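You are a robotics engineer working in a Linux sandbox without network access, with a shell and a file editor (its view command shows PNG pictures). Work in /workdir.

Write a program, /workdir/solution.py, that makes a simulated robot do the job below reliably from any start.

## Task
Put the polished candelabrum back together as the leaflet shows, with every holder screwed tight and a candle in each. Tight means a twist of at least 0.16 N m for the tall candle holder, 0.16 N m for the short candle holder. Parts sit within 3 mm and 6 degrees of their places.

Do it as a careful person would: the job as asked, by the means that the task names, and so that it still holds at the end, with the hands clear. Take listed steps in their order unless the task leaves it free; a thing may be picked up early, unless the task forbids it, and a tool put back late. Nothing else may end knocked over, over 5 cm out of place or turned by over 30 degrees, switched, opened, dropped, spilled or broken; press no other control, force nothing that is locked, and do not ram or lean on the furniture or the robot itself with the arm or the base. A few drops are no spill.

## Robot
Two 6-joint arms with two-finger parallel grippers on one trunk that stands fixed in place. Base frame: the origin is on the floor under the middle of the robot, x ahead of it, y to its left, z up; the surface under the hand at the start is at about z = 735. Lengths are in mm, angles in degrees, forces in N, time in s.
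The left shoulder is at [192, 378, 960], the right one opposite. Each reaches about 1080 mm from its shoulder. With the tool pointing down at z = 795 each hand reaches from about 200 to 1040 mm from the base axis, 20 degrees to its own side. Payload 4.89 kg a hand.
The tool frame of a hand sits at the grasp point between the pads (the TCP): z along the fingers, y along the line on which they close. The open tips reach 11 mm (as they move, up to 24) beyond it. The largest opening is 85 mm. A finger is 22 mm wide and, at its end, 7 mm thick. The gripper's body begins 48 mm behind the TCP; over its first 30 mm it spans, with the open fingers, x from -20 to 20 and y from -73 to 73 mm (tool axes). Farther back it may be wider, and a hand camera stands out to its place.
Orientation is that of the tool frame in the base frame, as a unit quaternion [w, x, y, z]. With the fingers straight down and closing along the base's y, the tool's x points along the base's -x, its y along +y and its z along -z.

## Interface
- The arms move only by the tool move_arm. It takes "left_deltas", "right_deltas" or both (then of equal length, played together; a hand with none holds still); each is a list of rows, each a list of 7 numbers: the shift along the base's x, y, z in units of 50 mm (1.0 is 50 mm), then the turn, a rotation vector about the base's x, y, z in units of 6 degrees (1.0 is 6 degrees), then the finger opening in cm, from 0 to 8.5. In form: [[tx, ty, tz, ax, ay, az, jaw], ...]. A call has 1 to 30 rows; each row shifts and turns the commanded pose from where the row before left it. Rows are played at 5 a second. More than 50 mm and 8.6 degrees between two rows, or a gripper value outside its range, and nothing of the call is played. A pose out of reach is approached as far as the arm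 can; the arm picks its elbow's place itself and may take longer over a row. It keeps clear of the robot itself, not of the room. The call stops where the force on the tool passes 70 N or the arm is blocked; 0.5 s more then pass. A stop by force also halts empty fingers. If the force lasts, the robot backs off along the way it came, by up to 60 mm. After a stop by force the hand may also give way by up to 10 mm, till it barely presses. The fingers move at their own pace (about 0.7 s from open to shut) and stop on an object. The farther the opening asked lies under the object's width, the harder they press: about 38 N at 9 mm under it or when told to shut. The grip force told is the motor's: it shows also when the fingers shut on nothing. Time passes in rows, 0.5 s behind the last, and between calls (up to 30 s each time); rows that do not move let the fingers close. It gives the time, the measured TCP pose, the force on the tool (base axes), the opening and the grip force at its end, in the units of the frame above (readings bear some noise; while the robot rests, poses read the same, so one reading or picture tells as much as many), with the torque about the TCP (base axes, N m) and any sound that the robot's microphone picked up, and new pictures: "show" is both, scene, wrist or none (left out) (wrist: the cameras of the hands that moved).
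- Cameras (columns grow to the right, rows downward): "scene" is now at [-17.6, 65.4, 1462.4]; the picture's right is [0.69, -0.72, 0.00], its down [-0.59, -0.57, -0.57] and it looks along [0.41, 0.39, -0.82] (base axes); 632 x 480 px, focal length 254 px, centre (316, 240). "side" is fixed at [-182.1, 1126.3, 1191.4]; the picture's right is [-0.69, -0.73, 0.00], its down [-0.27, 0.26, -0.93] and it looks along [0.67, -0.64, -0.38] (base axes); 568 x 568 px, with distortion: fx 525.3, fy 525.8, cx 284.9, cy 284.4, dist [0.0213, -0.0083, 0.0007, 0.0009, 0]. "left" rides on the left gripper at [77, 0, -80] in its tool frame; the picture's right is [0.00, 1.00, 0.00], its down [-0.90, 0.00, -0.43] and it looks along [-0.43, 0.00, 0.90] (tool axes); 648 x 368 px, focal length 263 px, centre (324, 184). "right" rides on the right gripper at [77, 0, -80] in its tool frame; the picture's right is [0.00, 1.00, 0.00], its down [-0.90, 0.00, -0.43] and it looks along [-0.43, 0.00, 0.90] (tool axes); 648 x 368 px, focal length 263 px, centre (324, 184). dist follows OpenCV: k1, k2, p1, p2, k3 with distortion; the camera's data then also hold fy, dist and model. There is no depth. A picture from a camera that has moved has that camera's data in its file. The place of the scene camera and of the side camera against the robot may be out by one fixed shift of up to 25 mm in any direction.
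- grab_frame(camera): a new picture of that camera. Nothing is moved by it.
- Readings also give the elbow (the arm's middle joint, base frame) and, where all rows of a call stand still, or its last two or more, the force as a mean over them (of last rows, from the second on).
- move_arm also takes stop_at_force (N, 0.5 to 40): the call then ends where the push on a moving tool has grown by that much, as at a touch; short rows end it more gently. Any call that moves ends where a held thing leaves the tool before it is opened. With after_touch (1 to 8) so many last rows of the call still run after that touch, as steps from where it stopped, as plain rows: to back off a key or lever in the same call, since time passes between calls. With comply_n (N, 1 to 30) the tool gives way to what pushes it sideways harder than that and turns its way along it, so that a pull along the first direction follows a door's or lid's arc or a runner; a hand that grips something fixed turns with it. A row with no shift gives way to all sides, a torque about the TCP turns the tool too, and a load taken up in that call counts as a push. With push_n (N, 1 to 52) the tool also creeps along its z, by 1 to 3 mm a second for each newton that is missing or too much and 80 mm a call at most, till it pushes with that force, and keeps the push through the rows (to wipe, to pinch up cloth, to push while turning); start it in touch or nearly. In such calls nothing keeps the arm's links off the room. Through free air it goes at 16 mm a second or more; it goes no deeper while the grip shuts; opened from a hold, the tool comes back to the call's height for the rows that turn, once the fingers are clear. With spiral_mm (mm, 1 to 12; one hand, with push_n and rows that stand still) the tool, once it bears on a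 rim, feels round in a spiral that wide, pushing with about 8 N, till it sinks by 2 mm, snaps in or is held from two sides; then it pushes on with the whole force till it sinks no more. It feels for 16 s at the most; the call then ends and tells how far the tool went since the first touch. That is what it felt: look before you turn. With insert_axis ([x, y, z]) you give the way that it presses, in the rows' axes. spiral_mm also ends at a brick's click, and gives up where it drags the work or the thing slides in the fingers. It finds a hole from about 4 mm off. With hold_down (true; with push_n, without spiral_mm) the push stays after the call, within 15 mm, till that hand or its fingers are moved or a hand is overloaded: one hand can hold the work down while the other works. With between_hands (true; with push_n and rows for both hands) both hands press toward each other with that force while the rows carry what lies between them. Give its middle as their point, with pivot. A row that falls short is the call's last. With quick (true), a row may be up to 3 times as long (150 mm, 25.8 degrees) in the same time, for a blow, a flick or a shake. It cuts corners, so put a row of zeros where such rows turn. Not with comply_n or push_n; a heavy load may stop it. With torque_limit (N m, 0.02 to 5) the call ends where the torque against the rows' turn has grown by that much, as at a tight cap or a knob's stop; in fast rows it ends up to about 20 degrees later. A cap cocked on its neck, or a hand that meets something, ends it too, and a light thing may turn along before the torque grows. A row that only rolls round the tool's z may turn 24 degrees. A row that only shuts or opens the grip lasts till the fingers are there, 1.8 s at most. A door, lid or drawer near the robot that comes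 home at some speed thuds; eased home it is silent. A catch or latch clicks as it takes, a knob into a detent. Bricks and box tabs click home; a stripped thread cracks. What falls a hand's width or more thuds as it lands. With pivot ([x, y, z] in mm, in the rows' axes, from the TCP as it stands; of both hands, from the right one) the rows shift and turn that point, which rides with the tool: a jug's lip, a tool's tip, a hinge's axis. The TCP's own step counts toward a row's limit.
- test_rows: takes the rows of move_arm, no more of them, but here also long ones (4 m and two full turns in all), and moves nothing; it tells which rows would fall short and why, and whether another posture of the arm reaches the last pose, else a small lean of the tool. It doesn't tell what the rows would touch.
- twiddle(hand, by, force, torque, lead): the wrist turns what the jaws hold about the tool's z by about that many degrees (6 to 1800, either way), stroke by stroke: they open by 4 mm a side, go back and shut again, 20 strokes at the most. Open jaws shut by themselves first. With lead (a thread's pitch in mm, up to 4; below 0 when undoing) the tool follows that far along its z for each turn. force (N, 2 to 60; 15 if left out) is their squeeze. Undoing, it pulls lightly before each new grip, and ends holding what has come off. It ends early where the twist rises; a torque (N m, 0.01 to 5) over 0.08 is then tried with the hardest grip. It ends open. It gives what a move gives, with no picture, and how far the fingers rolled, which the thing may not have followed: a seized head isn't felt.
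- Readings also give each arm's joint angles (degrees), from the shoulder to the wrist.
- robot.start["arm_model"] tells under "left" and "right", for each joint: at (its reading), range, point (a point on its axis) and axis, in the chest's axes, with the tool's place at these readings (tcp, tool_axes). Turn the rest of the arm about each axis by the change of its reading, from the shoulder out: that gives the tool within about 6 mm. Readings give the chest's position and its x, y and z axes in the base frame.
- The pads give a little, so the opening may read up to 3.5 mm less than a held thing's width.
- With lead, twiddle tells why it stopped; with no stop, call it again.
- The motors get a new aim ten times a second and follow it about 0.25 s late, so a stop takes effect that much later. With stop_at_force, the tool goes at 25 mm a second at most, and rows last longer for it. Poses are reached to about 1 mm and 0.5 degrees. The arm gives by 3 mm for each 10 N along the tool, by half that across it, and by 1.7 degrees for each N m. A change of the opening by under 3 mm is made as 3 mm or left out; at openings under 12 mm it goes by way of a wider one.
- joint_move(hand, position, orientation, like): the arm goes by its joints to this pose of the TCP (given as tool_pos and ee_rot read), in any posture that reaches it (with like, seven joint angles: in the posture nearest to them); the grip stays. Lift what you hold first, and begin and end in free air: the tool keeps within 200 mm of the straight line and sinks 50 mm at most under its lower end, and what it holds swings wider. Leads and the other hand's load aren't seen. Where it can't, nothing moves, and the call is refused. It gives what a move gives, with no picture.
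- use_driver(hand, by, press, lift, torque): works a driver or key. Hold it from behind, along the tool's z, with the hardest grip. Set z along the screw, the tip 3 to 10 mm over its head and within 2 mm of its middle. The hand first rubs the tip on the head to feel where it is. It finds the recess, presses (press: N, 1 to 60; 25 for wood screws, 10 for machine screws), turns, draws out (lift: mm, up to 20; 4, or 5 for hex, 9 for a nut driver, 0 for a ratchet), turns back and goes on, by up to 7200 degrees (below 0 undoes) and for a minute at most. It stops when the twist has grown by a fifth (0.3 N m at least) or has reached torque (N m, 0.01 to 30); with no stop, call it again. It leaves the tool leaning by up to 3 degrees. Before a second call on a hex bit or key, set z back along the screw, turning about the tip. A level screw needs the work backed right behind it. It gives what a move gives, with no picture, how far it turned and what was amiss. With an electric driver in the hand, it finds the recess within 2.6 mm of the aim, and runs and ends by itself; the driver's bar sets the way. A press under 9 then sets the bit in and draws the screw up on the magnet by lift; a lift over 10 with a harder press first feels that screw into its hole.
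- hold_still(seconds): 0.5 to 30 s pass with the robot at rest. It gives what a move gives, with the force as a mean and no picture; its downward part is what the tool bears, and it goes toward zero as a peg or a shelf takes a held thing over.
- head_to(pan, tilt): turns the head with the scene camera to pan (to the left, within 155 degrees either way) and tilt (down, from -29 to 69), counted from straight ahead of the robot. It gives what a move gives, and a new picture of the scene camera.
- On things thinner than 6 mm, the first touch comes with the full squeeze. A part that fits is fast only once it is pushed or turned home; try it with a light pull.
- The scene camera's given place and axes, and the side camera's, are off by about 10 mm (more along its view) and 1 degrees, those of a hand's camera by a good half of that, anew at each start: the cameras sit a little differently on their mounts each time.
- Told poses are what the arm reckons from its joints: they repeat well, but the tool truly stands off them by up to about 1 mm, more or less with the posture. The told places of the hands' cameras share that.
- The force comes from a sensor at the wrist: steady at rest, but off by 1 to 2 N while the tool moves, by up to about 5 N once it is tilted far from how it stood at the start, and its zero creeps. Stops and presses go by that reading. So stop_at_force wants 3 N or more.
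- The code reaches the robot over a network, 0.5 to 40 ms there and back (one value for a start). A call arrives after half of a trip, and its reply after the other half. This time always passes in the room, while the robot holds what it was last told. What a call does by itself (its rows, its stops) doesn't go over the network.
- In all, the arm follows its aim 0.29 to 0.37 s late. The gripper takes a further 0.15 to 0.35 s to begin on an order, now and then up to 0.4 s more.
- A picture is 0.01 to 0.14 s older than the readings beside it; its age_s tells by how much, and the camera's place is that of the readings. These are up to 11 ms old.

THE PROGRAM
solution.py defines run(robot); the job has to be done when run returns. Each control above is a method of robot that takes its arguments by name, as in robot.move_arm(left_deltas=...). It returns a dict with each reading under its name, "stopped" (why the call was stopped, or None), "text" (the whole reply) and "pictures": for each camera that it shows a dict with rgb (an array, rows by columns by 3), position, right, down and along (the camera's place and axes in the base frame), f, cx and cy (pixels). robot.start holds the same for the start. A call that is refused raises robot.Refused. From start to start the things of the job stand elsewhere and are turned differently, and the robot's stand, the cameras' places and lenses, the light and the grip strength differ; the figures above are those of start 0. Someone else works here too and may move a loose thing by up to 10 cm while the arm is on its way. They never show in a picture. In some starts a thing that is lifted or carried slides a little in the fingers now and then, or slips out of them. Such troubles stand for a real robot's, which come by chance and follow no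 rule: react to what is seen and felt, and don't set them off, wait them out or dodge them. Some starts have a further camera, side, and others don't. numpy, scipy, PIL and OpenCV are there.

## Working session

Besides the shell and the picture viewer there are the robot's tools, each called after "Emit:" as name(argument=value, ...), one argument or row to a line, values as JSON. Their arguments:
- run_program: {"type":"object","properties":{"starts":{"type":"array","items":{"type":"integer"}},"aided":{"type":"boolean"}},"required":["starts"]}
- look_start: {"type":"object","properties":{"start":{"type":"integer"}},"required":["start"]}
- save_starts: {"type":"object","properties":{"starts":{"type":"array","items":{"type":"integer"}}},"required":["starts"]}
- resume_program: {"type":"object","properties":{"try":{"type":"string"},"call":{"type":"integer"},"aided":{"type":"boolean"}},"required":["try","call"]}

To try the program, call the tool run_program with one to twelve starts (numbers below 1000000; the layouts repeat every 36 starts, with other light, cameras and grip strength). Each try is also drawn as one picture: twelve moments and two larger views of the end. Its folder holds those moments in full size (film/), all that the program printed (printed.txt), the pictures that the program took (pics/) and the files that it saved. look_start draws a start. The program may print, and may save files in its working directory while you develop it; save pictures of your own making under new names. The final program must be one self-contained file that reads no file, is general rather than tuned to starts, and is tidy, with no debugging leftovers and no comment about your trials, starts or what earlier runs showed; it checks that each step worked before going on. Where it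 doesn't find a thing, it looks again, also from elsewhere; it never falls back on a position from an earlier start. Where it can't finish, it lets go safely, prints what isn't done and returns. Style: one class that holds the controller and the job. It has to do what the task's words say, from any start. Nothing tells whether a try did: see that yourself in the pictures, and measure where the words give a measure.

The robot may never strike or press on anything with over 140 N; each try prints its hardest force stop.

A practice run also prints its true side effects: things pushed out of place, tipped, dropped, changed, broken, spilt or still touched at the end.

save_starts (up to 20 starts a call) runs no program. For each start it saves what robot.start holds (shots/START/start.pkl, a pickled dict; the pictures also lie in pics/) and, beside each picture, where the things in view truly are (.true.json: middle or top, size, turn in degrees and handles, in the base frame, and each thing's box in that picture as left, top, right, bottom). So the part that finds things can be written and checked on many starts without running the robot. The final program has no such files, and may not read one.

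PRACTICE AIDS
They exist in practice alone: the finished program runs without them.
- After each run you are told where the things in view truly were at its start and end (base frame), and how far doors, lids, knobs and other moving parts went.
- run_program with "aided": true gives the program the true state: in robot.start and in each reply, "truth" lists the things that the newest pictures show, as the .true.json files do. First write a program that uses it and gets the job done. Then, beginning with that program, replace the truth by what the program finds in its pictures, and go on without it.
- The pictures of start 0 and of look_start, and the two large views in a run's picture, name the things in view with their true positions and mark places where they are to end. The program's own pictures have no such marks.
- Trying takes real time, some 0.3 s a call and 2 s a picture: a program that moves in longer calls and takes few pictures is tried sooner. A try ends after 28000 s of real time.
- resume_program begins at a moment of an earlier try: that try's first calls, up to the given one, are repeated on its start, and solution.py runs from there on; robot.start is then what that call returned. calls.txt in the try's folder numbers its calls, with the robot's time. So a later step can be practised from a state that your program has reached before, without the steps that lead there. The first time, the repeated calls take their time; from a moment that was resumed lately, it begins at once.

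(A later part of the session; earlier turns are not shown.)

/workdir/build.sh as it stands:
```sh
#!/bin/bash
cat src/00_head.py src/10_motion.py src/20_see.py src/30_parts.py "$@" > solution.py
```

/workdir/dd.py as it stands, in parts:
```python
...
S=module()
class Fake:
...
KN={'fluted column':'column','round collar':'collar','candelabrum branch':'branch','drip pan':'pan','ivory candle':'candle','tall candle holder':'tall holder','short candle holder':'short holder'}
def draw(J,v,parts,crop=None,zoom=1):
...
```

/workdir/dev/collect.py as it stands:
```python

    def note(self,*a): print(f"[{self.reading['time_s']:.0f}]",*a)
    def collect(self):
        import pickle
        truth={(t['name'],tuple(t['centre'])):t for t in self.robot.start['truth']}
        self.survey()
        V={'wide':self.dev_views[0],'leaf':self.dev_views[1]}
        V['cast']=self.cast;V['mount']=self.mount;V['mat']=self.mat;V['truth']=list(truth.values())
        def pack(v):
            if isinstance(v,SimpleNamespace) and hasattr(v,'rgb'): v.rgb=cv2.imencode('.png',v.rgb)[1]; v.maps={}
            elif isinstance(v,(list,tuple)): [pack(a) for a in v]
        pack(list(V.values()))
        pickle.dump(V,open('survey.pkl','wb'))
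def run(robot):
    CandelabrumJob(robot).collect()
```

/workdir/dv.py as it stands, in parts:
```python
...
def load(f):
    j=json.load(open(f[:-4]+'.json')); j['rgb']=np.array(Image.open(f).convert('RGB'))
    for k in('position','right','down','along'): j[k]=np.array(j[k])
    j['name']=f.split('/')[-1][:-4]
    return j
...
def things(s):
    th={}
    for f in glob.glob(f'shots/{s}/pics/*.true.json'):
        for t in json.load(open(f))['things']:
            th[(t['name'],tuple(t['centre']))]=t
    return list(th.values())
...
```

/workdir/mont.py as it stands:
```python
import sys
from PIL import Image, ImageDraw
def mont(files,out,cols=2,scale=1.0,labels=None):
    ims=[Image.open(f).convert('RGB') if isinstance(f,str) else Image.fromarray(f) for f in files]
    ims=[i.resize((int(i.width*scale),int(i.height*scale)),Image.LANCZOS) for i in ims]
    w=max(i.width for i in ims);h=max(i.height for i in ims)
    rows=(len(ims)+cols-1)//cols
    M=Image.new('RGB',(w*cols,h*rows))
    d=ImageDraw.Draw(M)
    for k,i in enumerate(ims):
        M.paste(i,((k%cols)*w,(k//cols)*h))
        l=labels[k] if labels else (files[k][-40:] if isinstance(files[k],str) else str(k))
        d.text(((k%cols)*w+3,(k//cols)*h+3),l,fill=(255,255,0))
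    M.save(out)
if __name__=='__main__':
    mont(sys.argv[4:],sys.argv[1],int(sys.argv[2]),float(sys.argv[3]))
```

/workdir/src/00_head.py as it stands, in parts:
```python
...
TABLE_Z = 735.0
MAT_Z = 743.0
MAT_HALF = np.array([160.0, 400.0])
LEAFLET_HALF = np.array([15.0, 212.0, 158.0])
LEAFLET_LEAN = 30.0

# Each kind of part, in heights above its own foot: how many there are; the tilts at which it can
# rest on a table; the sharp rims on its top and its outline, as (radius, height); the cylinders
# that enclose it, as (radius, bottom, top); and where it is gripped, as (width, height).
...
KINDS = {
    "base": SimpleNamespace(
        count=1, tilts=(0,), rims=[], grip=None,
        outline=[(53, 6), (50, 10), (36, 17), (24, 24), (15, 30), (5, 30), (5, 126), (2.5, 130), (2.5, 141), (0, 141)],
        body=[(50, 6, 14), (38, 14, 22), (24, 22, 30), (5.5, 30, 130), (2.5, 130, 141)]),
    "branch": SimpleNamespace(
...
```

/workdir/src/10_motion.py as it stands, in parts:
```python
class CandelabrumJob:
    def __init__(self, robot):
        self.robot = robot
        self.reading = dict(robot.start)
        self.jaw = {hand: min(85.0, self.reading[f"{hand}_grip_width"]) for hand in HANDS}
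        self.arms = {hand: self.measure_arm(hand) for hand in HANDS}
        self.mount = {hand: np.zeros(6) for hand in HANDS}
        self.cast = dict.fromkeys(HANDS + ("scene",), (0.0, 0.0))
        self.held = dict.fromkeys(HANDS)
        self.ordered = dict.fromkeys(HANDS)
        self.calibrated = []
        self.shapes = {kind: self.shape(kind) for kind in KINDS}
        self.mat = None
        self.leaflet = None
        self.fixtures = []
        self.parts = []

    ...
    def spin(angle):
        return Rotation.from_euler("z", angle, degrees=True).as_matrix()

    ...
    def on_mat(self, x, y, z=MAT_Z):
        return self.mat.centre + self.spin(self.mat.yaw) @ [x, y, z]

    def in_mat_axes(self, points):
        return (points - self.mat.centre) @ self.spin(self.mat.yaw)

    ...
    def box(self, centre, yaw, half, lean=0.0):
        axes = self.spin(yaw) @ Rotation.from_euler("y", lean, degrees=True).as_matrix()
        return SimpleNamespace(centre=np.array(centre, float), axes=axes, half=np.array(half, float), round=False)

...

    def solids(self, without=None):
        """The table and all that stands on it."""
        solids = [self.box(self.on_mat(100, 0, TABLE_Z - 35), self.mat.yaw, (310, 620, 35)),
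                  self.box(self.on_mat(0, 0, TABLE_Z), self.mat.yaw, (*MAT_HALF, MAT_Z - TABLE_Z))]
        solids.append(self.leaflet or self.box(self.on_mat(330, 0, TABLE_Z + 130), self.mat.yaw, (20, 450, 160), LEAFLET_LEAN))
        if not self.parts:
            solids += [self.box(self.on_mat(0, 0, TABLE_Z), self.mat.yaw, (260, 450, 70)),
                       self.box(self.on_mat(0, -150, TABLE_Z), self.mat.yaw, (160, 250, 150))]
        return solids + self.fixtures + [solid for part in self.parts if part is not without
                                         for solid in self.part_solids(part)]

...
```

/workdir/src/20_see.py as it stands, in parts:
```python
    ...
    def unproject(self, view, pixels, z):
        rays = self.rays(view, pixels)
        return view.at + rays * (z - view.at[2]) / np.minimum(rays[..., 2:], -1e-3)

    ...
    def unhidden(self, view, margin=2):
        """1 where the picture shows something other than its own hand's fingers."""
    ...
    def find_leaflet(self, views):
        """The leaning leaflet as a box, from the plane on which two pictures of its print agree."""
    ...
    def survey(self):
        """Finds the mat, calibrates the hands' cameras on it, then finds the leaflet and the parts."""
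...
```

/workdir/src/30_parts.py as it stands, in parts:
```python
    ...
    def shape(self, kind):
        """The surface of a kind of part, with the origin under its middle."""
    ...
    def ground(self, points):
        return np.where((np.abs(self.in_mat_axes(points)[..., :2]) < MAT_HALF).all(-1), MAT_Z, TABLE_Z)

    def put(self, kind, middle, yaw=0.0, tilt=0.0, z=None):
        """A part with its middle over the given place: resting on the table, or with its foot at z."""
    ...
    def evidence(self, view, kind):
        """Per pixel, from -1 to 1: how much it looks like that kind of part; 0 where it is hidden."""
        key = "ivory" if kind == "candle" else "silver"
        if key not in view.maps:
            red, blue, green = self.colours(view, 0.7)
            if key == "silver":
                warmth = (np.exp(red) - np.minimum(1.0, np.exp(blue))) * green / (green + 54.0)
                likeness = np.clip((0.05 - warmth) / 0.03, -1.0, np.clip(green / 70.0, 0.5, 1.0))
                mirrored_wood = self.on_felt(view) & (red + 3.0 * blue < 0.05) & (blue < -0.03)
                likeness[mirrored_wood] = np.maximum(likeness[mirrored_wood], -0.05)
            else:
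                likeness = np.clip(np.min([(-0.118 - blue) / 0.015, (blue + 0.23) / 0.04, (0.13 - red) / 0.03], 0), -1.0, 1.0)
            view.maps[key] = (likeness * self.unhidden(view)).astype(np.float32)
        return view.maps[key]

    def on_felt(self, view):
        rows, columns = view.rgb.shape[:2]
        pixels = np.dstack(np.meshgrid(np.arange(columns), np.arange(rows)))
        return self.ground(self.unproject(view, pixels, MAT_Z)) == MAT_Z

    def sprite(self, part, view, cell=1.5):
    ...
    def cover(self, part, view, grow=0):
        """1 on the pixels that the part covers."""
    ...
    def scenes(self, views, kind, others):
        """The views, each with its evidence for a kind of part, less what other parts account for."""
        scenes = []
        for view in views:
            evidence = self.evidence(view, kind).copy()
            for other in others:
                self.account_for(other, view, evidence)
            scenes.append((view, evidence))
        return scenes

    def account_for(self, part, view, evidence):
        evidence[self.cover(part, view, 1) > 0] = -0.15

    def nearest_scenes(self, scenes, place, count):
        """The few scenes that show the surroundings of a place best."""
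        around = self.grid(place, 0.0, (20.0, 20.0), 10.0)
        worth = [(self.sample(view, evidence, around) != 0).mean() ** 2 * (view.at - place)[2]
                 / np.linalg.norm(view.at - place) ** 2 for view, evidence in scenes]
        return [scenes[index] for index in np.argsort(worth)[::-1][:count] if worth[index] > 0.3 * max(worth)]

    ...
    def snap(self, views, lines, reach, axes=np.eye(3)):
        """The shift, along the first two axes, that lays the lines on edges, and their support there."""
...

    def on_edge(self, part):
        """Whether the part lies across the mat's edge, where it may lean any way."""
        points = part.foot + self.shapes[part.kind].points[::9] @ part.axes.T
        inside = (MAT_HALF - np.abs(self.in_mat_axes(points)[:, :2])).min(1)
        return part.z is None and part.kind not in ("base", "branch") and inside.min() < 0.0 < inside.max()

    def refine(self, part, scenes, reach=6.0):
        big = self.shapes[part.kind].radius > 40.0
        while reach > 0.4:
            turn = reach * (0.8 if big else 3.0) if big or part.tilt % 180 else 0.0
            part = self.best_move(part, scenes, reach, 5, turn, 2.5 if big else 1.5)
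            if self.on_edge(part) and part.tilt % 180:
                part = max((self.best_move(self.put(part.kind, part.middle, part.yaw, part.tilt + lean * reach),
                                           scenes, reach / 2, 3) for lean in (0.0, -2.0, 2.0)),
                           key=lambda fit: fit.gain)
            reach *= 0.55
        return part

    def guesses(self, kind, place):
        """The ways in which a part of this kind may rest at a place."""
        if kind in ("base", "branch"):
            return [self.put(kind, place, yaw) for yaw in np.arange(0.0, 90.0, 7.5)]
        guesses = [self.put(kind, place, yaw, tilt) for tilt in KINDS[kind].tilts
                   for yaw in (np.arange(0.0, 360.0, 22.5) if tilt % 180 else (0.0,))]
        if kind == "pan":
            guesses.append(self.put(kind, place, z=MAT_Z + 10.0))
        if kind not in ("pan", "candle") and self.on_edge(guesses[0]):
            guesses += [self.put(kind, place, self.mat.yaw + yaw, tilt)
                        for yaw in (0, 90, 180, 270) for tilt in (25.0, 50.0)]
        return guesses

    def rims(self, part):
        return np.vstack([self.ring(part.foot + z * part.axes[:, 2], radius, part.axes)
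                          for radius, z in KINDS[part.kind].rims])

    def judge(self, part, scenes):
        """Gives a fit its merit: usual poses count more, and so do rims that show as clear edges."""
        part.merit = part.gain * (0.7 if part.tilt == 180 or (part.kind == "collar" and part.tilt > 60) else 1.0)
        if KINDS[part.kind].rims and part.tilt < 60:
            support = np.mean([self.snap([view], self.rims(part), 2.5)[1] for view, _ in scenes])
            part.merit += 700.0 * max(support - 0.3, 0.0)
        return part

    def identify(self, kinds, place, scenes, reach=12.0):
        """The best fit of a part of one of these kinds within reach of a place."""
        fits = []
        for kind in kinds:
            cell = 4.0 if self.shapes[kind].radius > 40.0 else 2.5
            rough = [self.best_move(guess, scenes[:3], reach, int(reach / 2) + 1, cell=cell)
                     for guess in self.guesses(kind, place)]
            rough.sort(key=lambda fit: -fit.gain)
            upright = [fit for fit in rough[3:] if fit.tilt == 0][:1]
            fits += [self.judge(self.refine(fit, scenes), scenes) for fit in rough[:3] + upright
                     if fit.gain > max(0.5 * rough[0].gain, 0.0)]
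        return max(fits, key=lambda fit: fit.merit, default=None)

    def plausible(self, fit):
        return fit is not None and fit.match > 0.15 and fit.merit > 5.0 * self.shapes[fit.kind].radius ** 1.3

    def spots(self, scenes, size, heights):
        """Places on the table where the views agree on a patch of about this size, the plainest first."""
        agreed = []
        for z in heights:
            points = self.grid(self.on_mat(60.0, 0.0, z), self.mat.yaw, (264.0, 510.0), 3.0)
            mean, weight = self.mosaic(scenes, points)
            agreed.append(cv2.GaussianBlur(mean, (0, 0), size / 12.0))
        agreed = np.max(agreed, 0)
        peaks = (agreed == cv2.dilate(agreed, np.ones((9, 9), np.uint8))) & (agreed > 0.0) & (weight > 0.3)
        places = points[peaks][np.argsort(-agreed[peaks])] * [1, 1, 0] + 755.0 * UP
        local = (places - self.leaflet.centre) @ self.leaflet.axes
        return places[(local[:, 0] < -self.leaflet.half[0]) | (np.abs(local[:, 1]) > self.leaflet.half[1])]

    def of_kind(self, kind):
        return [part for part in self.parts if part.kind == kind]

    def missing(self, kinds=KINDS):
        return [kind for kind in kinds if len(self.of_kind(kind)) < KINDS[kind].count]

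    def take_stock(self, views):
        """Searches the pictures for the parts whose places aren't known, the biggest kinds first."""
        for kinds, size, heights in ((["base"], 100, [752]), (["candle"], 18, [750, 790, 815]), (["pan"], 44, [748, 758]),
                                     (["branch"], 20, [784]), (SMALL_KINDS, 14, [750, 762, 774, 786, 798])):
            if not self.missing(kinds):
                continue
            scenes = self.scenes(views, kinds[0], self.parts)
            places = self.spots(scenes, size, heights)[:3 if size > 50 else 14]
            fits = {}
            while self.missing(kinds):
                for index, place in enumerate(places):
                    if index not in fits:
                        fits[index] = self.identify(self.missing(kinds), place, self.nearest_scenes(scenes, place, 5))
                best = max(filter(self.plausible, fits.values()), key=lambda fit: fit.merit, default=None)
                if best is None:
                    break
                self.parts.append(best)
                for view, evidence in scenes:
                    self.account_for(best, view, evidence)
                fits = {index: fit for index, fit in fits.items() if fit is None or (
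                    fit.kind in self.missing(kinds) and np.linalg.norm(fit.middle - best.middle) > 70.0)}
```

Emit:
run_program(
  starts=[7,19,22,30,33,15],
  aided=true,
)

```text
start 7: the program ran to its end; ended at 74 s after 42 calls; force stops 0; side effects: none; picture: runs/020_start7/film.png
truly, at the start (base frame, mm): fluted column middle [732.0, 297.0, 764.0], turned -170.0 degrees; round collar middle [771.0, 226.0, 745.0], turned 173.0 degrees; candelabrum branch middle [640.0, 580.0, 766.0], turned -128.0 degrees; drip pan middle [435.0, 162.0, 758.0], turned -90.0 degrees; drip pan middle [435.0, 77.0, 758.0], turned -90.0 degrees; drip pan middle [520.0, 162.0, 758.0], turned -90.0 degrees; drip pan middle [520.0, 77.0, 758.0], turned -90.0 degrees; ivory candle middle [650.0, 247.0, 793.0], turned -90.0 degrees; ivory candle middle [650.0, 187.0, 793.0], turned -90.0 degrees; ivory candle middle [650.0, 127.0, 793.0], turned -90.0 degrees; ivory candle middle [650.0, 67.0, 793.0], turned -90.0 degrees; ivory candle middle [650.0, 7.0, 793.0], turned -90.0 degrees; tall candle holder middle [730.0, 362.0, 752.0], turned -59.0 degrees; short candle holder middle [435.0, 537.0, 762.0], turned 0.0 degrees; short candle holder middle [441.0, 621.0, 758.0], turned -128.0 degrees; short candle holder middle [400.0, 725.0, 758.0], turned -175.0 degrees
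truly, at the end (base frame, mm): fluted column middle [732.0, 297.0, 764.0], turned -170.0 degrees; round collar middle [771.0, 226.0, 745.0], turned 173.0 degrees; candelabrum branch middle [640.0, 580.0, 766.0], turned -128.0 degrees; drip pan middle [435.0, 162.0, 758.0], turned -90.0 degrees; drip pan middle [435.0, 77.0, 758.0], turned -90.0 degrees; drip pan middle [520.0, 162.0, 758.0], turned -90.0 degrees; drip pan middle [520.0, 77.0, 758.0], turned -90.0 degrees; ivory candle middle [650.0, 247.0, 793.0], turned -90.0 degrees; ivory candle middle [650.0, 187.0, 793.0], turned -90.0 degrees; ivory candle middle [650.0, 127.0, 793.0], turned -90.0 degrees; ivory candle middle [650.0, 67.0, 793.0], turned -90.0 degrees; ivory candle middle [650.0, 7.0, 793.0], turned -90.0 degrees; tall candle holder middle [730.0, 362.0, 752.0], turned -59.0 degrees; short candle holder middle [435.0, 537.0, 762.0], turned 0.0 degrees; short candle holder middle [441.0, 621.0, 758.0], turned -128.0 degrees; short candle holder middle [400.0, 725.0, 758.0], turned -175.0 degrees
[0] scene mat [533. 351.   0.] 0.0 0.47
[7] scene mat [533. 345.   0.] 0.0 0.45
[23] mount [-3.99  2.6  -3.    0.09  0.21 -0.57] pairs 9 n 370 res 0.09
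[43] mount [-2.41 -6.66  3.95  0.02  0.13 -0.09] pairs 10 n 358 res 0.19
[64] mount [-4.36  3.08 -2.99  0.18  0.27 -0.58] pairs 28 n 996 res 0.12
[64] mount [-2.4  -6.66  3.97  0.02  0.13 -0.09] pairs 10 n 358 res 0.19

start 19: the program ran to its end; ended at 84 s after 43 calls; force stops 0; side effects: none; picture: runs/020_start19/film.png
truly, at the start (base frame, mm): fluted column middle [587.0, 204.0, 764.0], turned 69.0 degrees; round collar middle [509.0, 123.0, 745.0], turned -30.0 degrees; candelabrum branch middle [909.0, 146.0, 766.0], turned -50.0 degrees; drip pan middle [457.0, -16.0, 758.0], turned -135.0 degrees; drip pan middle [397.0, -76.0, 758.0], turned -135.0 degrees; drip pan middle [518.0, -76.0, 758.0], turned -135.0 degrees; drip pan middle [457.0, -136.0, 758.0], turned -135.0 degrees; ivory candle middle [670.0, -108.0, 793.0], turned -135.0 degrees; ivory candle middle [627.0, -151.0, 793.0], turned -135.0 degrees; ivory candle middle [585.0, -193.0, 793.0], turned -135.0 degrees; ivory candle middle [542.0, -235.0, 793.0], turned -135.0 degrees; ivory candle middle [500.0, -278.0, 793.0], turned -135.0 degrees; tall candle holder middle [832.0, -126.0, 749.0], turned -138.0 degrees; short candle holder middle [723.0, 249.0, 762.0], turned -45.0 degrees; short candle holder middle [856.0, 437.0, 754.0], turned 63.0 degrees; short candle holder middle [736.0, 318.0, 757.0], turned 110.0 degrees
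truly, at the end (base frame, mm): fluted column middle [587.0, 204.0, 764.0], turned 69.0 degrees; round collar middle [509.0, 123.0, 745.0], turned -30.0 degrees; candelabrum branch middle [909.0, 146.0, 766.0], turned -50.0 degrees; drip pan middle [457.0, -16.0, 758.0], turned -135.0 degrees; drip pan middle [397.0, -76.0, 758.0], turned -135.0 degrees; drip pan middle [518.0, -76.0, 758.0], turned -135.0 degrees; drip pan middle [457.0, -136.0, 758.0], turned -135.0 degrees; ivory candle middle [670.0, -108.0, 793.0], turned -135.0 degrees; ivory candle middle [627.0, -151.0, 793.0], turned -135.0 degrees; ivory candle middle [585.0, -193.0, 793.0], turned -135.0 degrees; ivory candle middle [542.0, -235.0, 793.0], turned -135.0 degrees; ivory candle middle [500.0, -278.0, 793.0], turned -135.0 degrees; tall candle holder middle [832.0, -126.0, 749.0], turned -138.0 degrees; short candle holder middle [723.0, 249.0, 762.0], turned -45.0 degrees; short candle holder middle [856.0, 437.0, 754.0], turned 63.0 degrees; short candle holder middle [736.0, 318.0, 757.0], turned 110.0 degrees
[0] scene mat [671.  34.   0.] -46.5 0.49
[7] scene mat [671.  34.   0.] -46.5 0.5
[24] mount [-0.76  3.41 -8.96  0.19  0.23 -0.39] pairs 9 n 379 res 0.12
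[45] mount [-0.97 -1.51 -2.13 -0.44  0.24 -0.08] pairs 10 n 381 res 0.15
[70] mount [-0.83  3.59 -9.06  0.23  0.24 -0.4 ] pairs 16 n 559 res 0.11
[70] mount [-1.12 -1.24 -1.33 -0.38  0.26 -0.27] pairs 23 n 867 res 0.2

start 22: the program ran to its end; ended at 76 s after 42 calls; force stops 0; side effects: none; picture: runs/020_start22/film.png
truly, at the start (base frame, mm): fluted column middle [749.0, 385.0, 754.0], turned -67.0 degrees; round collar middle [419.0, 361.0, 753.0], turned 178.0 degrees; candelabrum branch middle [601.0, 609.0, 766.0], turned -17.0 degrees; drip pan middle [435.0, 162.0, 758.0], turned -90.0 degrees; drip pan middle [435.0, 77.0, 758.0], turned -90.0 degrees; drip pan middle [520.0, 162.0, 758.0], turned -90.0 degrees; drip pan middle [520.0, 77.0, 758.0], turned -90.0 degrees; ivory candle middle [650.0, 247.0, 793.0], turned -90.0 degrees; ivory candle middle [650.0, 187.0, 793.0], turned -90.0 degrees; ivory candle middle [650.0, 127.0, 793.0], turned -90.0 degrees; ivory candle middle [650.0, 67.0, 793.0], turned -90.0 degrees; ivory candle middle [650.0, 7.0, 793.0], turned -90.0 degrees; tall candle holder middle [527.0, 219.0, 757.0], turned -61.0 degrees; short candle holder middle [412.0, 498.0, 758.0], turned 120.0 degrees; short candle holder middle [435.0, 612.0, 762.0], turned 0.0 degrees; short candle holder middle [426.0, 735.0, 758.0], turned 100.0 degrees
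truly, at the end (base frame, mm): fluted column middle [749.0, 385.0, 754.0], turned -67.0 degrees; round collar middle [419.0, 361.0, 753.0], turned 178.0 degrees; candelabrum branch middle [601.0, 609.0, 766.0], turned -17.0 degrees; drip pan middle [435.0, 162.0, 758.0], turned -90.0 degrees; drip pan middle [435.0, 77.0, 758.0], turned -90.0 degrees; drip pan middle [520.0, 162.0, 758.0], turned -90.0 degrees; drip pan middle [520.0, 77.0, 758.0], turned -90.0 degrees; ivory candle middle [650.0, 247.0, 793.0], turned -90.0 degrees; ivory candle middle [650.0, 187.0, 793.0], turned -90.0 degrees; ivory candle middle [650.0, 127.0, 793.0], turned -90.0 degrees; ivory candle middle [650.0, 67.0, 793.0], turned -90.0 degrees; ivory candle middle [650.0, 7.0, 793.0], turned -90.0 degrees; tall candle holder middle [527.0, 219.0, 757.0], turned -61.0 degrees; short candle holder middle [412.0, 498.0, 758.0], turned 120.0 degrees; short candle holder middle [435.0, 612.0, 762.0], turned 0.0 degrees; short candle holder middle [426.0, 735.0, 758.0], turned 100.0 degrees
[0] scene mat [545. 339.   0.] 0.0 0.38
[7] scene mat [539. 339.   0.] 0.0 0.34
[24] mount [ 0.22 -1.18  3.41 -0.06  0.61  0.69] pairs 10 n 445 res 0.11
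[45] mount [ 2.92  1.35 -7.26 -0.26  0.06 -0.1 ] pairs 10 n 372 res 0.1
[67] mount [ 0.43 -0.93  3.04 -0.01  0.57  0.74] pairs 32 n 1149 res 0.11
[67] mount [ 2.95  1.36 -7.23 -0.25  0.05 -0.09] pairs 10 n 369 res 0.1

start 30: the program ran to its end; ended at 83 s after 43 calls; force stops 0; side effects: none; picture: runs/020_start30/film.png
truly, at the start (base frame, mm): fluted column middle [614.0, 191.0, 772.0], turned -151.0 degrees; round collar middle [664.0, 279.0, 746.0], turned -1.0 degrees; candelabrum branch middle [912.0, 216.0, 766.0], turned -36.0 degrees; drip pan middle [493.0, 19.0, 758.0], turned -135.0 degrees; drip pan middle [433.0, -41.0, 758.0], turned -135.0 degrees; drip pan middle [553.0, -41.0, 758.0], turned -135.0 degrees; drip pan middle [493.0, -101.0, 758.0], turned -135.0 degrees; ivory candle middle [705.0, -73.0, 793.0], turned -135.0 degrees; ivory candle middle [663.0, -115.0, 793.0], turned -135.0 degrees; ivory candle middle [620.0, -158.0, 793.0], turned -135.0 degrees; ivory candle middle [578.0, -200.0, 793.0], turned -135.0 degrees; ivory candle middle [535.0, -243.0, 793.0], turned -135.0 degrees; tall candle holder middle [881.0, -106.0, 749.0], turned -46.0 degrees; short candle holder middle [746.0, 318.0, 758.0], turned 137.0 degrees; short candle holder middle [789.0, 356.0, 758.0], turned 48.0 degrees; short candle holder middle [864.0, 390.0, 762.0], turned -45.0 degrees
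truly, at the end (base frame, mm): fluted column middle [614.0, 191.0, 772.0], turned -151.0 degrees; round collar middle [664.0, 279.0, 746.0], turned -1.0 degrees; candelabrum branch middle [912.0, 216.0, 766.0], turned -36.0 degrees; drip pan middle [493.0, 19.0, 758.0], turned -135.0 degrees; drip pan middle [433.0, -41.0, 758.0], turned -135.0 degrees; drip pan middle [553.0, -41.0, 758.0], turned -135.0 degrees; drip pan middle [493.0, -101.0, 758.0], turned -135.0 degrees; ivory candle middle [705.0, -73.0, 793.0], turned -135.0 degrees; ivory candle middle [663.0, -115.0, 793.0], turned -135.0 degrees; ivory candle middle [620.0, -158.0, 793.0], turned -135.0 degrees; ivory candle middle [578.0, -200.0, 793.0], turned -135.0 degrees; ivory candle middle [535.0, -243.0, 793.0], turned -135.0 degrees; tall candle holder middle [881.0, -106.0, 749.0], turned -46.0 degrees; short candle holder middle [746.0, 318.0, 758.0], turned 137.0 degrees; short candle holder middle [789.0, 356.0, 758.0], turned 48.0 degrees; short candle holder middle [864.0, 390.0, 762.0], turned -45.0 degrees
[0] scene mat [691.  76.   0.] -45.0 0.45
[7] scene mat [691.  76.   0.] -45.0 0.44
[23] mount [-0.57 -0.32  2.58 -0.01 -0.07 -0.2 ] pairs 9 n 409 res 0.12
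[44] mount [-4.96  3.38 -3.07  0.71  0.33 -0.42] pairs 10 n 467 res 0.11
[68] mount [-0.8  -0.11  2.74  0.03 -0.03 -0.2 ] pairs 16 n 614 res 0.11
[68] mount [-4.98  3.34 -3.35  0.7   0.36 -0.44] pairs 24 n 981 res 0.16

start 33: the program ran to its end; ended at 81 s after 43 calls; force stops 0; side effects: none; picture: runs/020_start33/film.png
truly, at the start (base frame, mm): fluted column middle [574.0, -66.0, 772.0], turned 164.0 degrees; round collar middle [833.0, -120.0, 753.0], turned 54.0 degrees; candelabrum branch middle [989.0, 23.0, 766.0], turned 139.0 degrees; drip pan middle [493.0, -193.0, 758.0], turned -135.0 degrees; drip pan middle [433.0, -253.0, 758.0], turned -135.0 degrees; drip pan middle [553.0, -253.0, 758.0], turned -135.0 degrees; drip pan middle [493.0, -313.0, 758.0], turned -135.0 degrees; ivory candle middle [705.0, -285.0, 793.0], turned -135.0 degrees; ivory candle middle [663.0, -327.0, 793.0], turned -135.0 degrees; ivory candle middle [620.0, -370.0, 793.0], turned -135.0 degrees; ivory candle middle [578.0, -412.0, 793.0], turned -135.0 degrees; ivory candle middle [535.0, -454.0, 793.0], turned -135.0 degrees; tall candle holder middle [587.0, -321.0, 757.0], turned -33.0 degrees; short candle holder middle [758.0, 72.0, 762.0], turned -45.0 degrees; short candle holder middle [811.0, 125.0, 762.0], turned -45.0 degrees; short candle holder middle [864.0, 179.0, 762.0], turned -45.0 degrees
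truly, at the end (base frame, mm): fluted column middle [574.0, -66.0, 772.0], turned 164.0 degrees; round collar middle [833.0, -120.0, 753.0], turned 54.0 degrees; candelabrum branch middle [989.0, 23.0, 766.0], turned 139.0 degrees; drip pan middle [493.0, -193.0, 758.0], turned -135.0 degrees; drip pan middle [433.0, -253.0, 758.0], turned -135.0 degrees; drip pan middle [553.0, -253.0, 758.0], turned -135.0 degrees; drip pan middle [493.0, -313.0, 758.0], turned -135.0 degrees; ivory candle middle [705.0, -285.0, 793.0], turned -135.0 degrees; ivory candle middle [663.0, -327.0, 793.0], turned -135.0 degrees; ivory candle middle [620.0, -370.0, 793.0], turned -135.0 degrees; ivory candle middle [578.0, -412.0, 793.0], turned -135.0 degrees; ivory candle middle [535.0, -454.0, 793.0], turned -135.0 degrees; tall candle holder middle [587.0, -321.0, 757.0], turned -33.0 degrees; short candle holder middle [758.0, 72.0, 762.0], turned -45.0 degrees; short candle holder middle [811.0, 125.0, 762.0], turned -45.0 degrees; short candle holder middle [864.0, 179.0, 762.0], turned -45.0 degrees
[0] scene mat [ 696. -124.    0.] -46.5 0.42
[7] scene mat [ 695. -123.    0.] -45.0 0.43
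[23] mount [-0.11  1.49  9.6  -0.15 -0.42  0.14] pairs 9 n 409 res 0.15
[44] mount [ 2.86 -2.35 11.31  0.32 -0.4   0.25] pairs 9 n 286 res 0.14
[67] mount [-0.4   1.49  9.2  -0.15 -0.36  0.07] pairs 10 n 467 res 0.17
[67] mount [ 3.05 -2.4  11.46  0.29 -0.44  0.37] pairs 24 n 845 res 0.15

start 15: the program ran to its end; ended at 81 s after 43 calls; force stops 0; side effects: none; picture: runs/020_start15/film.png
truly, at the start (base frame, mm): fluted column middle [726.0, -196.0, 772.0], turned -65.0 degrees; round collar middle [671.0, -360.0, 745.0], turned 29.0 degrees; candelabrum branch middle [906.0, 116.0, 766.0], turned -111.0 degrees; drip pan middle [458.0, -87.0, 758.0], turned -135.0 degrees; drip pan middle [397.0, -147.0, 758.0], turned -135.0 degrees; drip pan middle [518.0, -147.0, 758.0], turned -135.0 degrees; drip pan middle [458.0, -207.0, 758.0], turned -135.0 degrees; ivory candle middle [670.0, -179.0, 793.0], turned -135.0 degrees; ivory candle middle [627.0, -221.0, 793.0], turned -135.0 degrees; ivory candle middle [585.0, -264.0, 793.0], turned -135.0 degrees; ivory candle middle [542.0, -306.0, 793.0], turned -135.0 degrees; ivory candle middle [500.0, -348.0, 793.0], turned -135.0 degrees; tall candle holder middle [568.0, 131.0, 747.0], turned 91.0 degrees; short candle holder middle [704.0, 201.0, 758.0], turned 18.0 degrees; short candle holder middle [776.0, 232.0, 762.0], turned -45.0 degrees; short candle holder middle [827.0, 320.0, 758.0], turned 75.0 degrees
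truly, at the end (base frame, mm): fluted column middle [726.0, -196.0, 772.0], turned -65.0 degrees; round collar middle [671.0, -360.0, 745.0], turned 29.0 degrees; candelabrum branch middle [906.0, 116.0, 766.0], turned -111.0 degrees; drip pan middle [458.0, -87.0, 758.0], turned -135.0 degrees; drip pan middle [397.0, -147.0, 758.0], turned -135.0 degrees; drip pan middle [518.0, -147.0, 758.0], turned -135.0 degrees; drip pan middle [458.0, -207.0, 758.0], turned -135.0 degrees; ivory candle middle [670.0, -179.0, 793.0], turned -135.0 degrees; ivory candle middle [627.0, -221.0, 793.0], turned -135.0 degrees; ivory candle middle [585.0, -264.0, 793.0], turned -135.0 degrees; ivory candle middle [542.0, -306.0, 793.0], turned -135.0 degrees; ivory candle middle [500.0, -348.0, 793.0], turned -135.0 degrees; tall candle holder middle [568.0, 131.0, 747.0], turned 91.0 degrees; short candle holder middle [704.0, 201.0, 758.0], turned 18.0 degrees; short candle holder middle [776.0, 232.0, 762.0], turned -45.0 degrees; short candle holder middle [827.0, 320.0, 758.0], turned 75.0 degrees
[0] scene mat [695. -47.   0.] -45.0 0.47
[7] scene mat [695. -47.   0.] -45.0 0.47
[23] mount [-4.58  0.38  3.51  0.22 -0.21 -0.04] pairs 9 n 384 res 0.08
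[44] mount [ 2.42  0.69  8.08 -0.6  -0.07 -0.47] pairs 9 n 367 res 0.08
[67] mount [-4.99  0.14  3.45  0.17 -0.14 -0.12] pairs 17 n 607 res 0.12
[67] mount [ 2.29  0.63  7.08 -0.61 -0.04 -0.41] pairs 22 n 758 res 0.12
```

```bash
cd /workdir && cat >> dd.py <<'EOF'
def surveys(): return {int(f.split('start')[1].split('/')[0]):f for f in sorted(glob.glob('runs/*/survey.pkl'))}
def true_mat(J,truth):
    pans=[t for t in truth if t['name']=='drip pan']; a=pans[0]['yaw']+90
    cs=[t['centre'] for t in truth if 'ivory' in t['name']]
    c=(np.mean([t['centre'] for t in pans],0)+J.spin(a)@[72.5,227.5,0]+np.mean(cs,0)+J.spin(a)@[-100,220,0])/2*[1,1,0]
    return SimpleNamespace(centre=c,yaw=a)
def sdata(n):
    from dv import things
    V=pickle.load(open(surveys()[n],'rb')); J=S.CandelabrumJob(Fake(n)); J.mount=V['mount']; J.cast=V['cast']; J.mat=V['mat']
    for v in V['wide']+V['leaf']:
        if v.rgb.ndim<3: v.rgb=cv2.imdecode(v.rgb,1)
    V['truth']=things(n%36); V['truemat']=true_mat(J,V['truth'])
    return J,V
EOF
cat > t15.py <<'EOF'
from dd import *
for n in map(int,sys.argv[1:]) if len(sys.argv)>1 else surveys():
    J,V=sdata(n); T=V['truemat']; m=J.mat; t1=time.time()
    J.leaflet=J.find_leaflet(V['leaf']); t2=time.time()
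    J.take_stock(V['wide']); t3=time.time()
    print(n,(J.in_mat_axes(T.centre)[:2]).round(1),m.yaw-T.yaw,'leaf',J.in_mat_axes(J.leaflet.centre).round(),'missing',J.missing(),np.array([t2-t1,t3-t2]))
    for p in J.parts:
        ts=[t for t in V['truth'] if KN[t['name']]==p.kind]; t=min(ts,key=lambda t:np.linalg.norm(p.middle-t['centre'])) if ts else None
        e=p.middle-t['centre'] if t else None
        if t is None or abs(e).max()>2.2 or abs(p.tilt-t['tilt'])>5 or p.match<.3:
            far=t is None or abs(e).max()>30
            print('    ',p.kind,'at' if far else 'err',(J.in_mat_axes(p.middle) if far else e).round(1),'tilt',round(p.tilt),'' if far else t['tilt'],'g',round(p.gain),round(p.merit),'m',round(p.match,2),round((p.yaw-m.yaw+45)%90-45,1) if p.kind=='base' else '')
EOF
python3 - <<'EOF'
s=open('/workdir/src/30_parts.py').read()
s=s.replace("fit.merit > 5.0 * self.shapes[fit.kind].radius ** 1.3","fit.merit > min(5.0 * self.shapes[fit.kind].radius ** 1.3, 800.0)")
open('/workdir/src/30_parts.py','w').write(s)
EOF
./build.sh dev/collect.py; python3 t15.py
```

```text
0 [-1.3 -2.2] 0.0 leaf [315.  62. 861.] missing [] [ 0.85 13.91]
     base at [-25.5  -1.7 813.5] tilt 0  g 7766 7766 m 0.83 0.3
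     column err [-4.9  0.5  1.9] tilt 9 0 g 600 901 m 0.61 
     short holder err [-1.5 -2.1  1. ] tilt 97 89 g 541 541 m 0.76 
     short holder at [  49.8 -184.3  757.9] tilt 87  g 537 537 m 0.7 
12 [ 1.5 -1.3] -0.25 leaf [346.  98. 861.] missing [] [ 0.82 16.22]
     base at [-21.4   0.9 813.5] tilt 0  g 6469 6469 m 0.8 -0.1
     short holder err [-18.8  -5.4   8.4] tilt 107 46 g 451 451 m 0.68 
     short holder at [  39.9 -149.5  757.9] tilt 87  g 384 384 m 0.51 
15 [-1.5 -1.4] 0.0 leaf [336.  87. 861.] missing [] [ 0.8 12.9]
     base at [-26.5   0.1 813.5] tilt 0  g 8746 8746 m 0.87 0.4
     short holder at [ 67.3 -32.3 757.9] tilt 87  g 606 606 m 0.8 
     short holder err [0.6 0.1 3.5] tilt 99 87 g 600 600 m 0.7 
     tall holder err [-0.2 -0.7  1.6] tilt 82 71 g 401 401 m 0.5 
19 [ 1.4 -0. ] 0.0 leaf [367.   8. 861.] missing [] [ 0.79 16.58]
     base at [-22.4   0.5 813.5] tilt 0  g 8803 8803 m 0.86 0.5
     column at [296.6 102.9 754. ] tilt 81  g 862 862 m 0.72 
     short holder err [-0.7  0.3  0.9] tilt 87 63 g 388 388 m 0.5 
     short holder at [-178.7   64.6  754. ] tilt 0  g 265 265 m 0.4 
22 [-2. -2.] 0.0 leaf [352. -54. 861.] missing [] [ 0.78 12.61]
     base at [-24.6   0.3 813.5] tilt 0  g 7511 7511 m 0.84 0.2
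     column err [ 2.2 -0.6 -0. ] tilt 81 81 g 858 858 m 0.66 
     short holder err [-1.6 -1.6  3.5] tilt 99 87 g 632 632 m 0.73 
     short holder at [-161.2  -50.1  756. ] tilt 47  g 363 488 m 0.58 
30 [-0.4  0.5] 0.0 leaf [347. -87. 861.] missing [] [ 0.82 19.16]
     base at [-23.9   2.4 813.5] tilt 0  g 7575 7575 m 0.87 -0.1
     column at [290.4  15.9 754. ] tilt 81  g 1242 1242 m 0.84 
     short holder at [-154.1   30.8  764.1] tilt 17  g 327 327 m 0.45 
33 [-0.6 -0.4] 0.0 leaf [374. -27. 861.] missing [] [ 0.83 13.15]
     base at [-24.7   0.7 813.5] tilt 0  g 8544 8544 m 0.87 0.4
     short holder at [129.5  52.2 757.9] tilt 87  g 481 481 m 0.75 
7 [-1.  2.] 0.0 leaf [374. -84. 861.] missing ['collar'] [ 0.81 13.86]
     base at [-25.    2.2 813.5] tilt 0  g 7553 7553 m 0.82 0.7
     candle err [ 0.  -2.4 -0.1] tilt 0 0 g 807 807 m 0.4 
     short holder err [-2.6 -0.4 -0.3] tilt 84 69 g 566 566 m 0.72 
     short holder at [ -62.4 -117.2  757.9] tilt 87  g 537 537 m 0.72 
```

```bash
cd /workdir && cat > t19.py <<'EOF'
from dd import *
def crops(J,views,place,k=3,r=45,z=2,parts=(),ev='collar'):
    sc=J.nearest_scenes(J.scenes(views,ev,[]),place,k); o=[]
    for v,e in sc: o.append(draw(J,v,parts,(place,r),z))
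    while len(o)<k: o.append(np.zeros((2*r*z,2*r*z,3),np.uint8))
    v,e=sc[0]; vv=SimpleNamespace(**vars(v)); vv.rgb=np.dstack([((e+1)*127).astype(np.uint8)]*3); o.append(draw(J,vv,parts,(place,r),z))
    return o
if __name__=='__main__':
  ims=[];L=[]
  for n,x,y in ((19,296,103),(30,290,16),(7,221,-121),(12,-107,402),(22,-161,-50),(30,-154,31),(19,-178,65),(15,-153,200),(0,-140,66),(19,-153,248)):
    J,V=sdata(n); ims+=crops(J,V['wide'],J.on_mat(x,y,755),r=40); L+=[f'{n} {x} {y}']*4
  mont(ims,'v/a.png',8,1,L)
EOF
python3 t19.py
```

```text
(no output)
```

View /workdir/v/a.png

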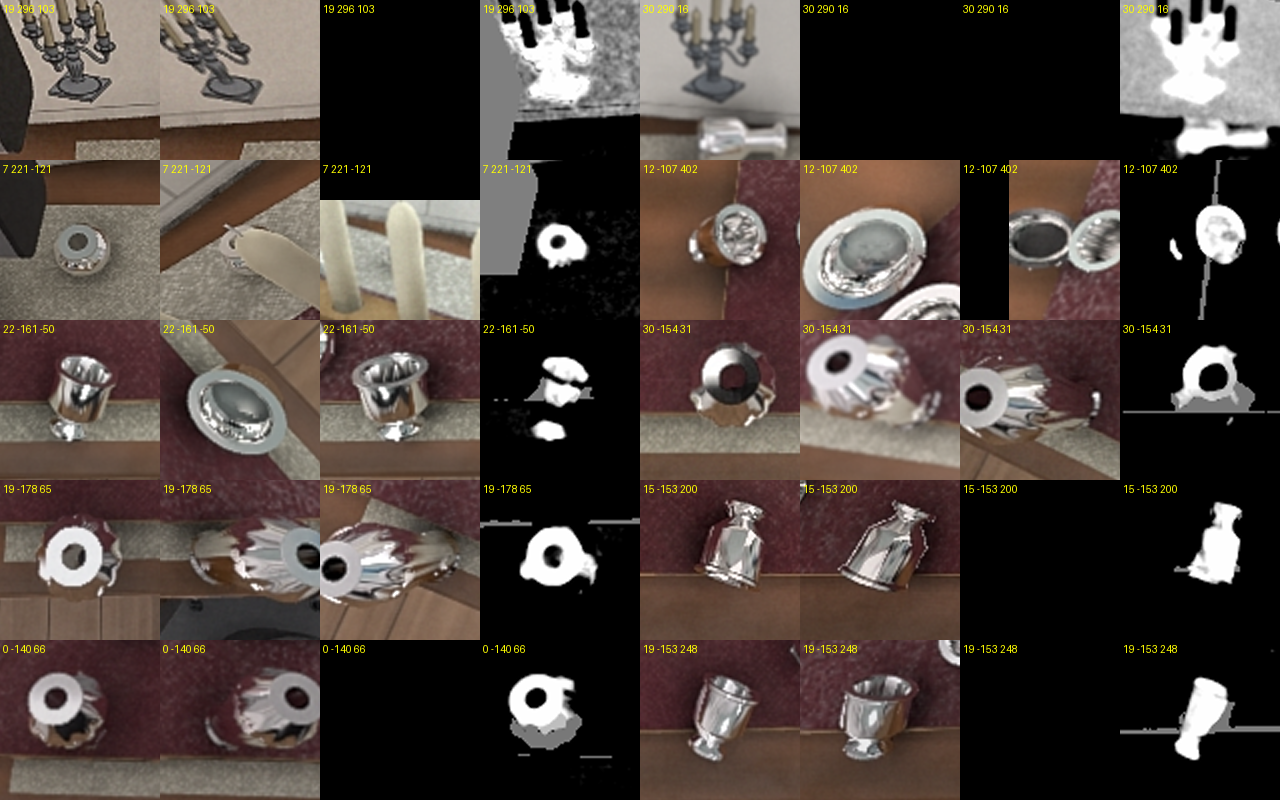

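```bash
cd /workdir && python3 - <<'EOF'
s=open('src/30_parts.py').read()
def rep(a,b):
    global s
    assert a in s,a
    s=s.replace(a,b)
rep('''                mirrored_wood = self.on_felt(view) & (red + 3.0 * blue < 0.05) & (blue < -0.03)
                likeness[mirrored_wood] = np.maximum(likeness[mirrored_wood], -0.05)
''','''                mirrored_wood = self.shows(view, self.mat_solid()) & (red + 3.0 * blue < 0.05) & (blue < -0.03)
                likeness[mirrored_wood] = np.maximum(likeness[mirrored_wood], -0.05)
''')
rep('''            view.maps[key] = (likeness * self.unhidden(view)).astype(np.float32)
        return view.maps[key]

    def on_felt(self, view):
        rows, columns = view.rgb.shape[:2]
        pixels = np.dstack(np.meshgrid(np.arange(columns), np.arange(rows)))
        return self.ground(self.unproject(view, pixels, MAT_Z)) == MAT_Z
''','''            if self.leaflet and key == "silver":
                likeness[self.shows(view, self.leaflet)] = 0.0
            view.maps[key] = (likeness * self.unhidden(view)).astype(np.float32)
        return view.maps[key]

    def shows(self, view, box):
        """True on the pixels whose rays meet the box."""
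        rows, columns = view.rgb.shape[:2]
        rays = self.rays(view, np.dstack(np.meshgrid(np.arange(0.5, columns, 2), np.arange(0.5, rows, 2)))) @ box.axes
        eye = (view.at - box.centre) @ box.axes
        first, second = ((side * box.half - eye) / (rays + 1e-9) for side in (-1, 1))
        met = np.maximum(np.minimum(first, second).max(2), 0.0) < np.maximum(first, second).min(2)
        return cv2.resize(met.astype(np.uint8), (columns, rows), interpolation=cv2.INTER_NEAREST) > 0
''')
rep('''            evidence = self.evidence(view, kind).copy()
            for other in others:
''','''            evidence = self.evidence(view, kind).copy()
            if self.rack:
                evidence[self.shows(view, self.rack) & (evidence < -0.1)] = -0.1
            for other in others:
''')
rep('''        evidence[self.cover(part, view, 1) > 0] = -0.15
''','''        covered = self.cover(part, view, 1) > 0
        evidence[covered] = -0.15
''')
rep('''    def on_edge(self, part):
        """Whether the part lies across the mat's edge, where it may lean any way."""
        points = part.foot + self.shapes[part.kind].points[::9] @ part.axes.T
        inside = (MAT_HALF - np.abs(self.in_mat_axes(points)[:, :2])).min(1)
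        return part.z is None and part.kind not in ("base", "branch") and inside.min() < 0.0 < inside.max()
''','''    def on_edge(self, part, margin=0.0):
        """Whether the part lies across the mat's edge, where it may lean any way."""
        points = part.foot + self.shapes[part.kind].points[::9] @ part.axes.T
        inside = (MAT_HALF - np.abs(self.in_mat_axes(points)[:, :2])).min(1)
        return part.z is None and part.kind not in ("base", "branch") and inside.min() < margin and inside.max() > -margin
''')
rep('''                           key=lambda fit: fit.gain)
            reach *= 0.55''','''                           key=lambda fit: fit.gain - SETTLING * fit.middle[2])
            reach *= 0.55''')
rep("and self.on_edge(guesses[0]):","and self.on_edge(guesses[0], 15.0):")
rep('''            guesses += [self.put(kind, place, self.mat.yaw + yaw, tilt)
                        for yaw in (0, 90, 180, 270) for tilt in (25.0, 50.0)]
''','''            guesses += [self.put(kind, place, self.mat.yaw + yaw, tilt)
                        for yaw in range(0, 360, 45) for tilt in ((25.0,) if kind == "collar" else (50.0,))]
''')
rep('''        if KINDS[part.kind].rims and part.tilt < 60:
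            support = np.mean([self.snap([view], self.rims(part), 2.5)[1] for view, _ in scenes])
''','''        if part.tilt % 180:
            settled = min(self.put(part.kind, part.middle, part.yaw, tilt).middle[2]
                          for tilt in part.tilt + np.arange(-24.0, 25.0, 4.0))
            part.merit -= SETTLING * (part.middle[2] - settled)
            if part.tilt not in KINDS[part.kind].tilts and not self.on_edge(part):
                part.merit *= 0.5
        if KINDS[part.kind].rims and part.tilt < 60 and part.kind != "branch":
            support = np.mean([self.snap([view], self.rims(part), 2.5)[1] for view, _ in scenes])
''')
rep('''            upright = [fit for fit in rough[3:] if fit.tilt == 0][:1]
            fits += [self.judge(self.refine(fit, scenes), scenes) for fit in rough[:3] + upright
                     if fit.gain > max(0.5 * rough[0].gain, 0.0)]
''','''            others = {fit.tilt: fit for fit in rough[:1:-1] if fit.tilt not in (rough[0].tilt, rough[1].tilt)}
            fits += [self.judge(self.refine(fit, scenes), scenes) for fit in rough[:2] + list(others.values())
                     if fit.gain > max(0.5 * rough[0].gain, 0.0)]
''')
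rep('''            if not self.missing(kinds):
                continue
''','''            if not self.missing(kinds):
                continue
''')
rep('''                fits = {index: fit for index, fit in fits.items() if fit is None or (
                    fit.kind in self.missing(kinds) and np.linalg.norm(fit.middle - best.middle) > 70.0)}
''','''                fits = {index: fit for index, fit in fits.items() if fit is None or (
                    fit.kind in self.missing(kinds) and np.linalg.norm(fit.middle - best.middle) > 70.0)}
            standing = [self.in_mat_axes(part.foot) for part in self.of_kind("candle") if part.tilt == 0]
            if standing and not self.rack:
                low, high = np.min(standing, 0), np.max(standing, 0)
                self.rack = self.box(self.on_mat(*(low + high)[:2] / 2), self.mat.yaw, (high - low) * [0.5, 0.5, 0] + RACK_MARGIN)
''')
rep("& (agreed > 0.0) &","& (agreed > -0.15) &")
open('src/30_parts.py','w').write(s)
s=open('src/00_head.py').read()
rep("LEAFLET_LEAN = 30.0\n","LEAFLET_LEAN = 30.0\nRACK_MARGIN = np.array([20.0, 20.0, 20.0])\nSETTLING = 25.0\n")
open('src/00_head.py','w').write(s)
s=open('src/10_motion.py').read()
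rep("        self.fixtures = []\n","        self.rack = None\n        self.fixtures = []\n")
rep('''        solids = [self.box(self.on_mat(100, 0, TABLE_Z - 35), self.mat.yaw, (310, 620, 35)),
                  self.box(self.on_mat(0, 0, TABLE_Z), self.mat.yaw, (*MAT_HALF, MAT_Z - TABLE_Z))]
''','''        solids = [self.box(self.on_mat(100, 0, TABLE_Z - 35), self.mat.yaw, (310, 620, 35)), self.mat_solid()]
        solids += [self.rack] if self.rack else []
''')
rep('''    def solids(self, without=None):''','''    def mat_solid(self):
        return self.box(self.on_mat(0, 0, TABLE_Z), self.mat.yaw, (*MAT_HALF, MAT_Z - TABLE_Z))

    def solids(self, without=None):''')
open('src/10_motion.py','w').write(s)
EOF
./build.sh dev/collect.py; (python3 t15.py 0 12 15 19 > /tmp/a & python3 t15.py 22 30 33 7 > /tmp/b; wait; cat /tmp/a /tmp/b | grep -v base)
```

```text
0 [-1.3 -2.2] 0.0 leaf [315.  62. 861.] missing [] [ 0.98 15.31]
     short holder at [  49.8 -184.3  757.9] tilt 87  g 537 532 m 0.7 
12 [ 1.5 -1.3] -0.25 leaf [346.  98. 861.] missing [] [ 0.92 17.19]
     short holder err [-14.8  -9.3   2.7] tilt 76 46 g 389 389 m 0.56 
     short holder at [  40.3 -149.5  757.9] tilt 87  g 385 381 m 0.51 
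     tall holder at [-39.2 544.9 761. ] tilt 0  g 200 200 m 0.46 
15 [-1.5 -1.4] 0.0 leaf [336.  87. 861.] missing [] [ 0.92 16.87]
     short holder at [ 67.3 -32.3 757.9] tilt 87  g 606 602 m 0.8 
     tall holder err [-0.2 -0.7  1.6] tilt 82 71 g 401 401 m 0.5 
19 [ 1.4 -0. ] 0.0 leaf [367.   8. 861.] missing ['tall holder'] [ 0.94 15.78]
     short holder err [-1.   0.2  0.9] tilt 87 63 g 382 361 m 0.49 
     short holder at [ 213.4 -101.   749.9] tilt 87  g 298 294 m 0.44 
22 [-2. -2.] 0.0 leaf [352. -54. 861.] missing [] [ 0.96 15.59]
     pan err [  3.   -1.5 -10. ] tilt 0 0 g 1469 1717 m 0.85 
     short holder at [-161.2  -50.2  756. ] tilt 47  g 366 494 m 0.59 
30 [-0.4  0.5] 0.0 leaf [347. -87. 861.] missing ['tall holder'] [ 0.9  14.23]
     short holder at [205.9  45.3 749.9] tilt 87  g 321 316 m 0.47 
33 [-0.6 -0.4] 0.0 leaf [374. -27. 861.] missing [] [ 0.92 13.46]
     short holder at [129.6  52.1 757.9] tilt 87  g 480 476 m 0.75 
7 [-1.  2.] 0.0 leaf [374. -84. 861.] missing [] [ 0.98 13.81]
     candle err [ 0.  -2.4 -0.1] tilt 0 0 g 807 807 m 0.4 
     pan err [  2.2  -2.6 -10. ] tilt 0 0 g 1482 1744 m 0.86 
     short holder err [-2.5 -0.5 -0.3] tilt 84 69 g 565 546 m 0.72 
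     short holder at [ -62.4 -117.2  757.9] tilt 87  g 537 533 m 0.72 
```

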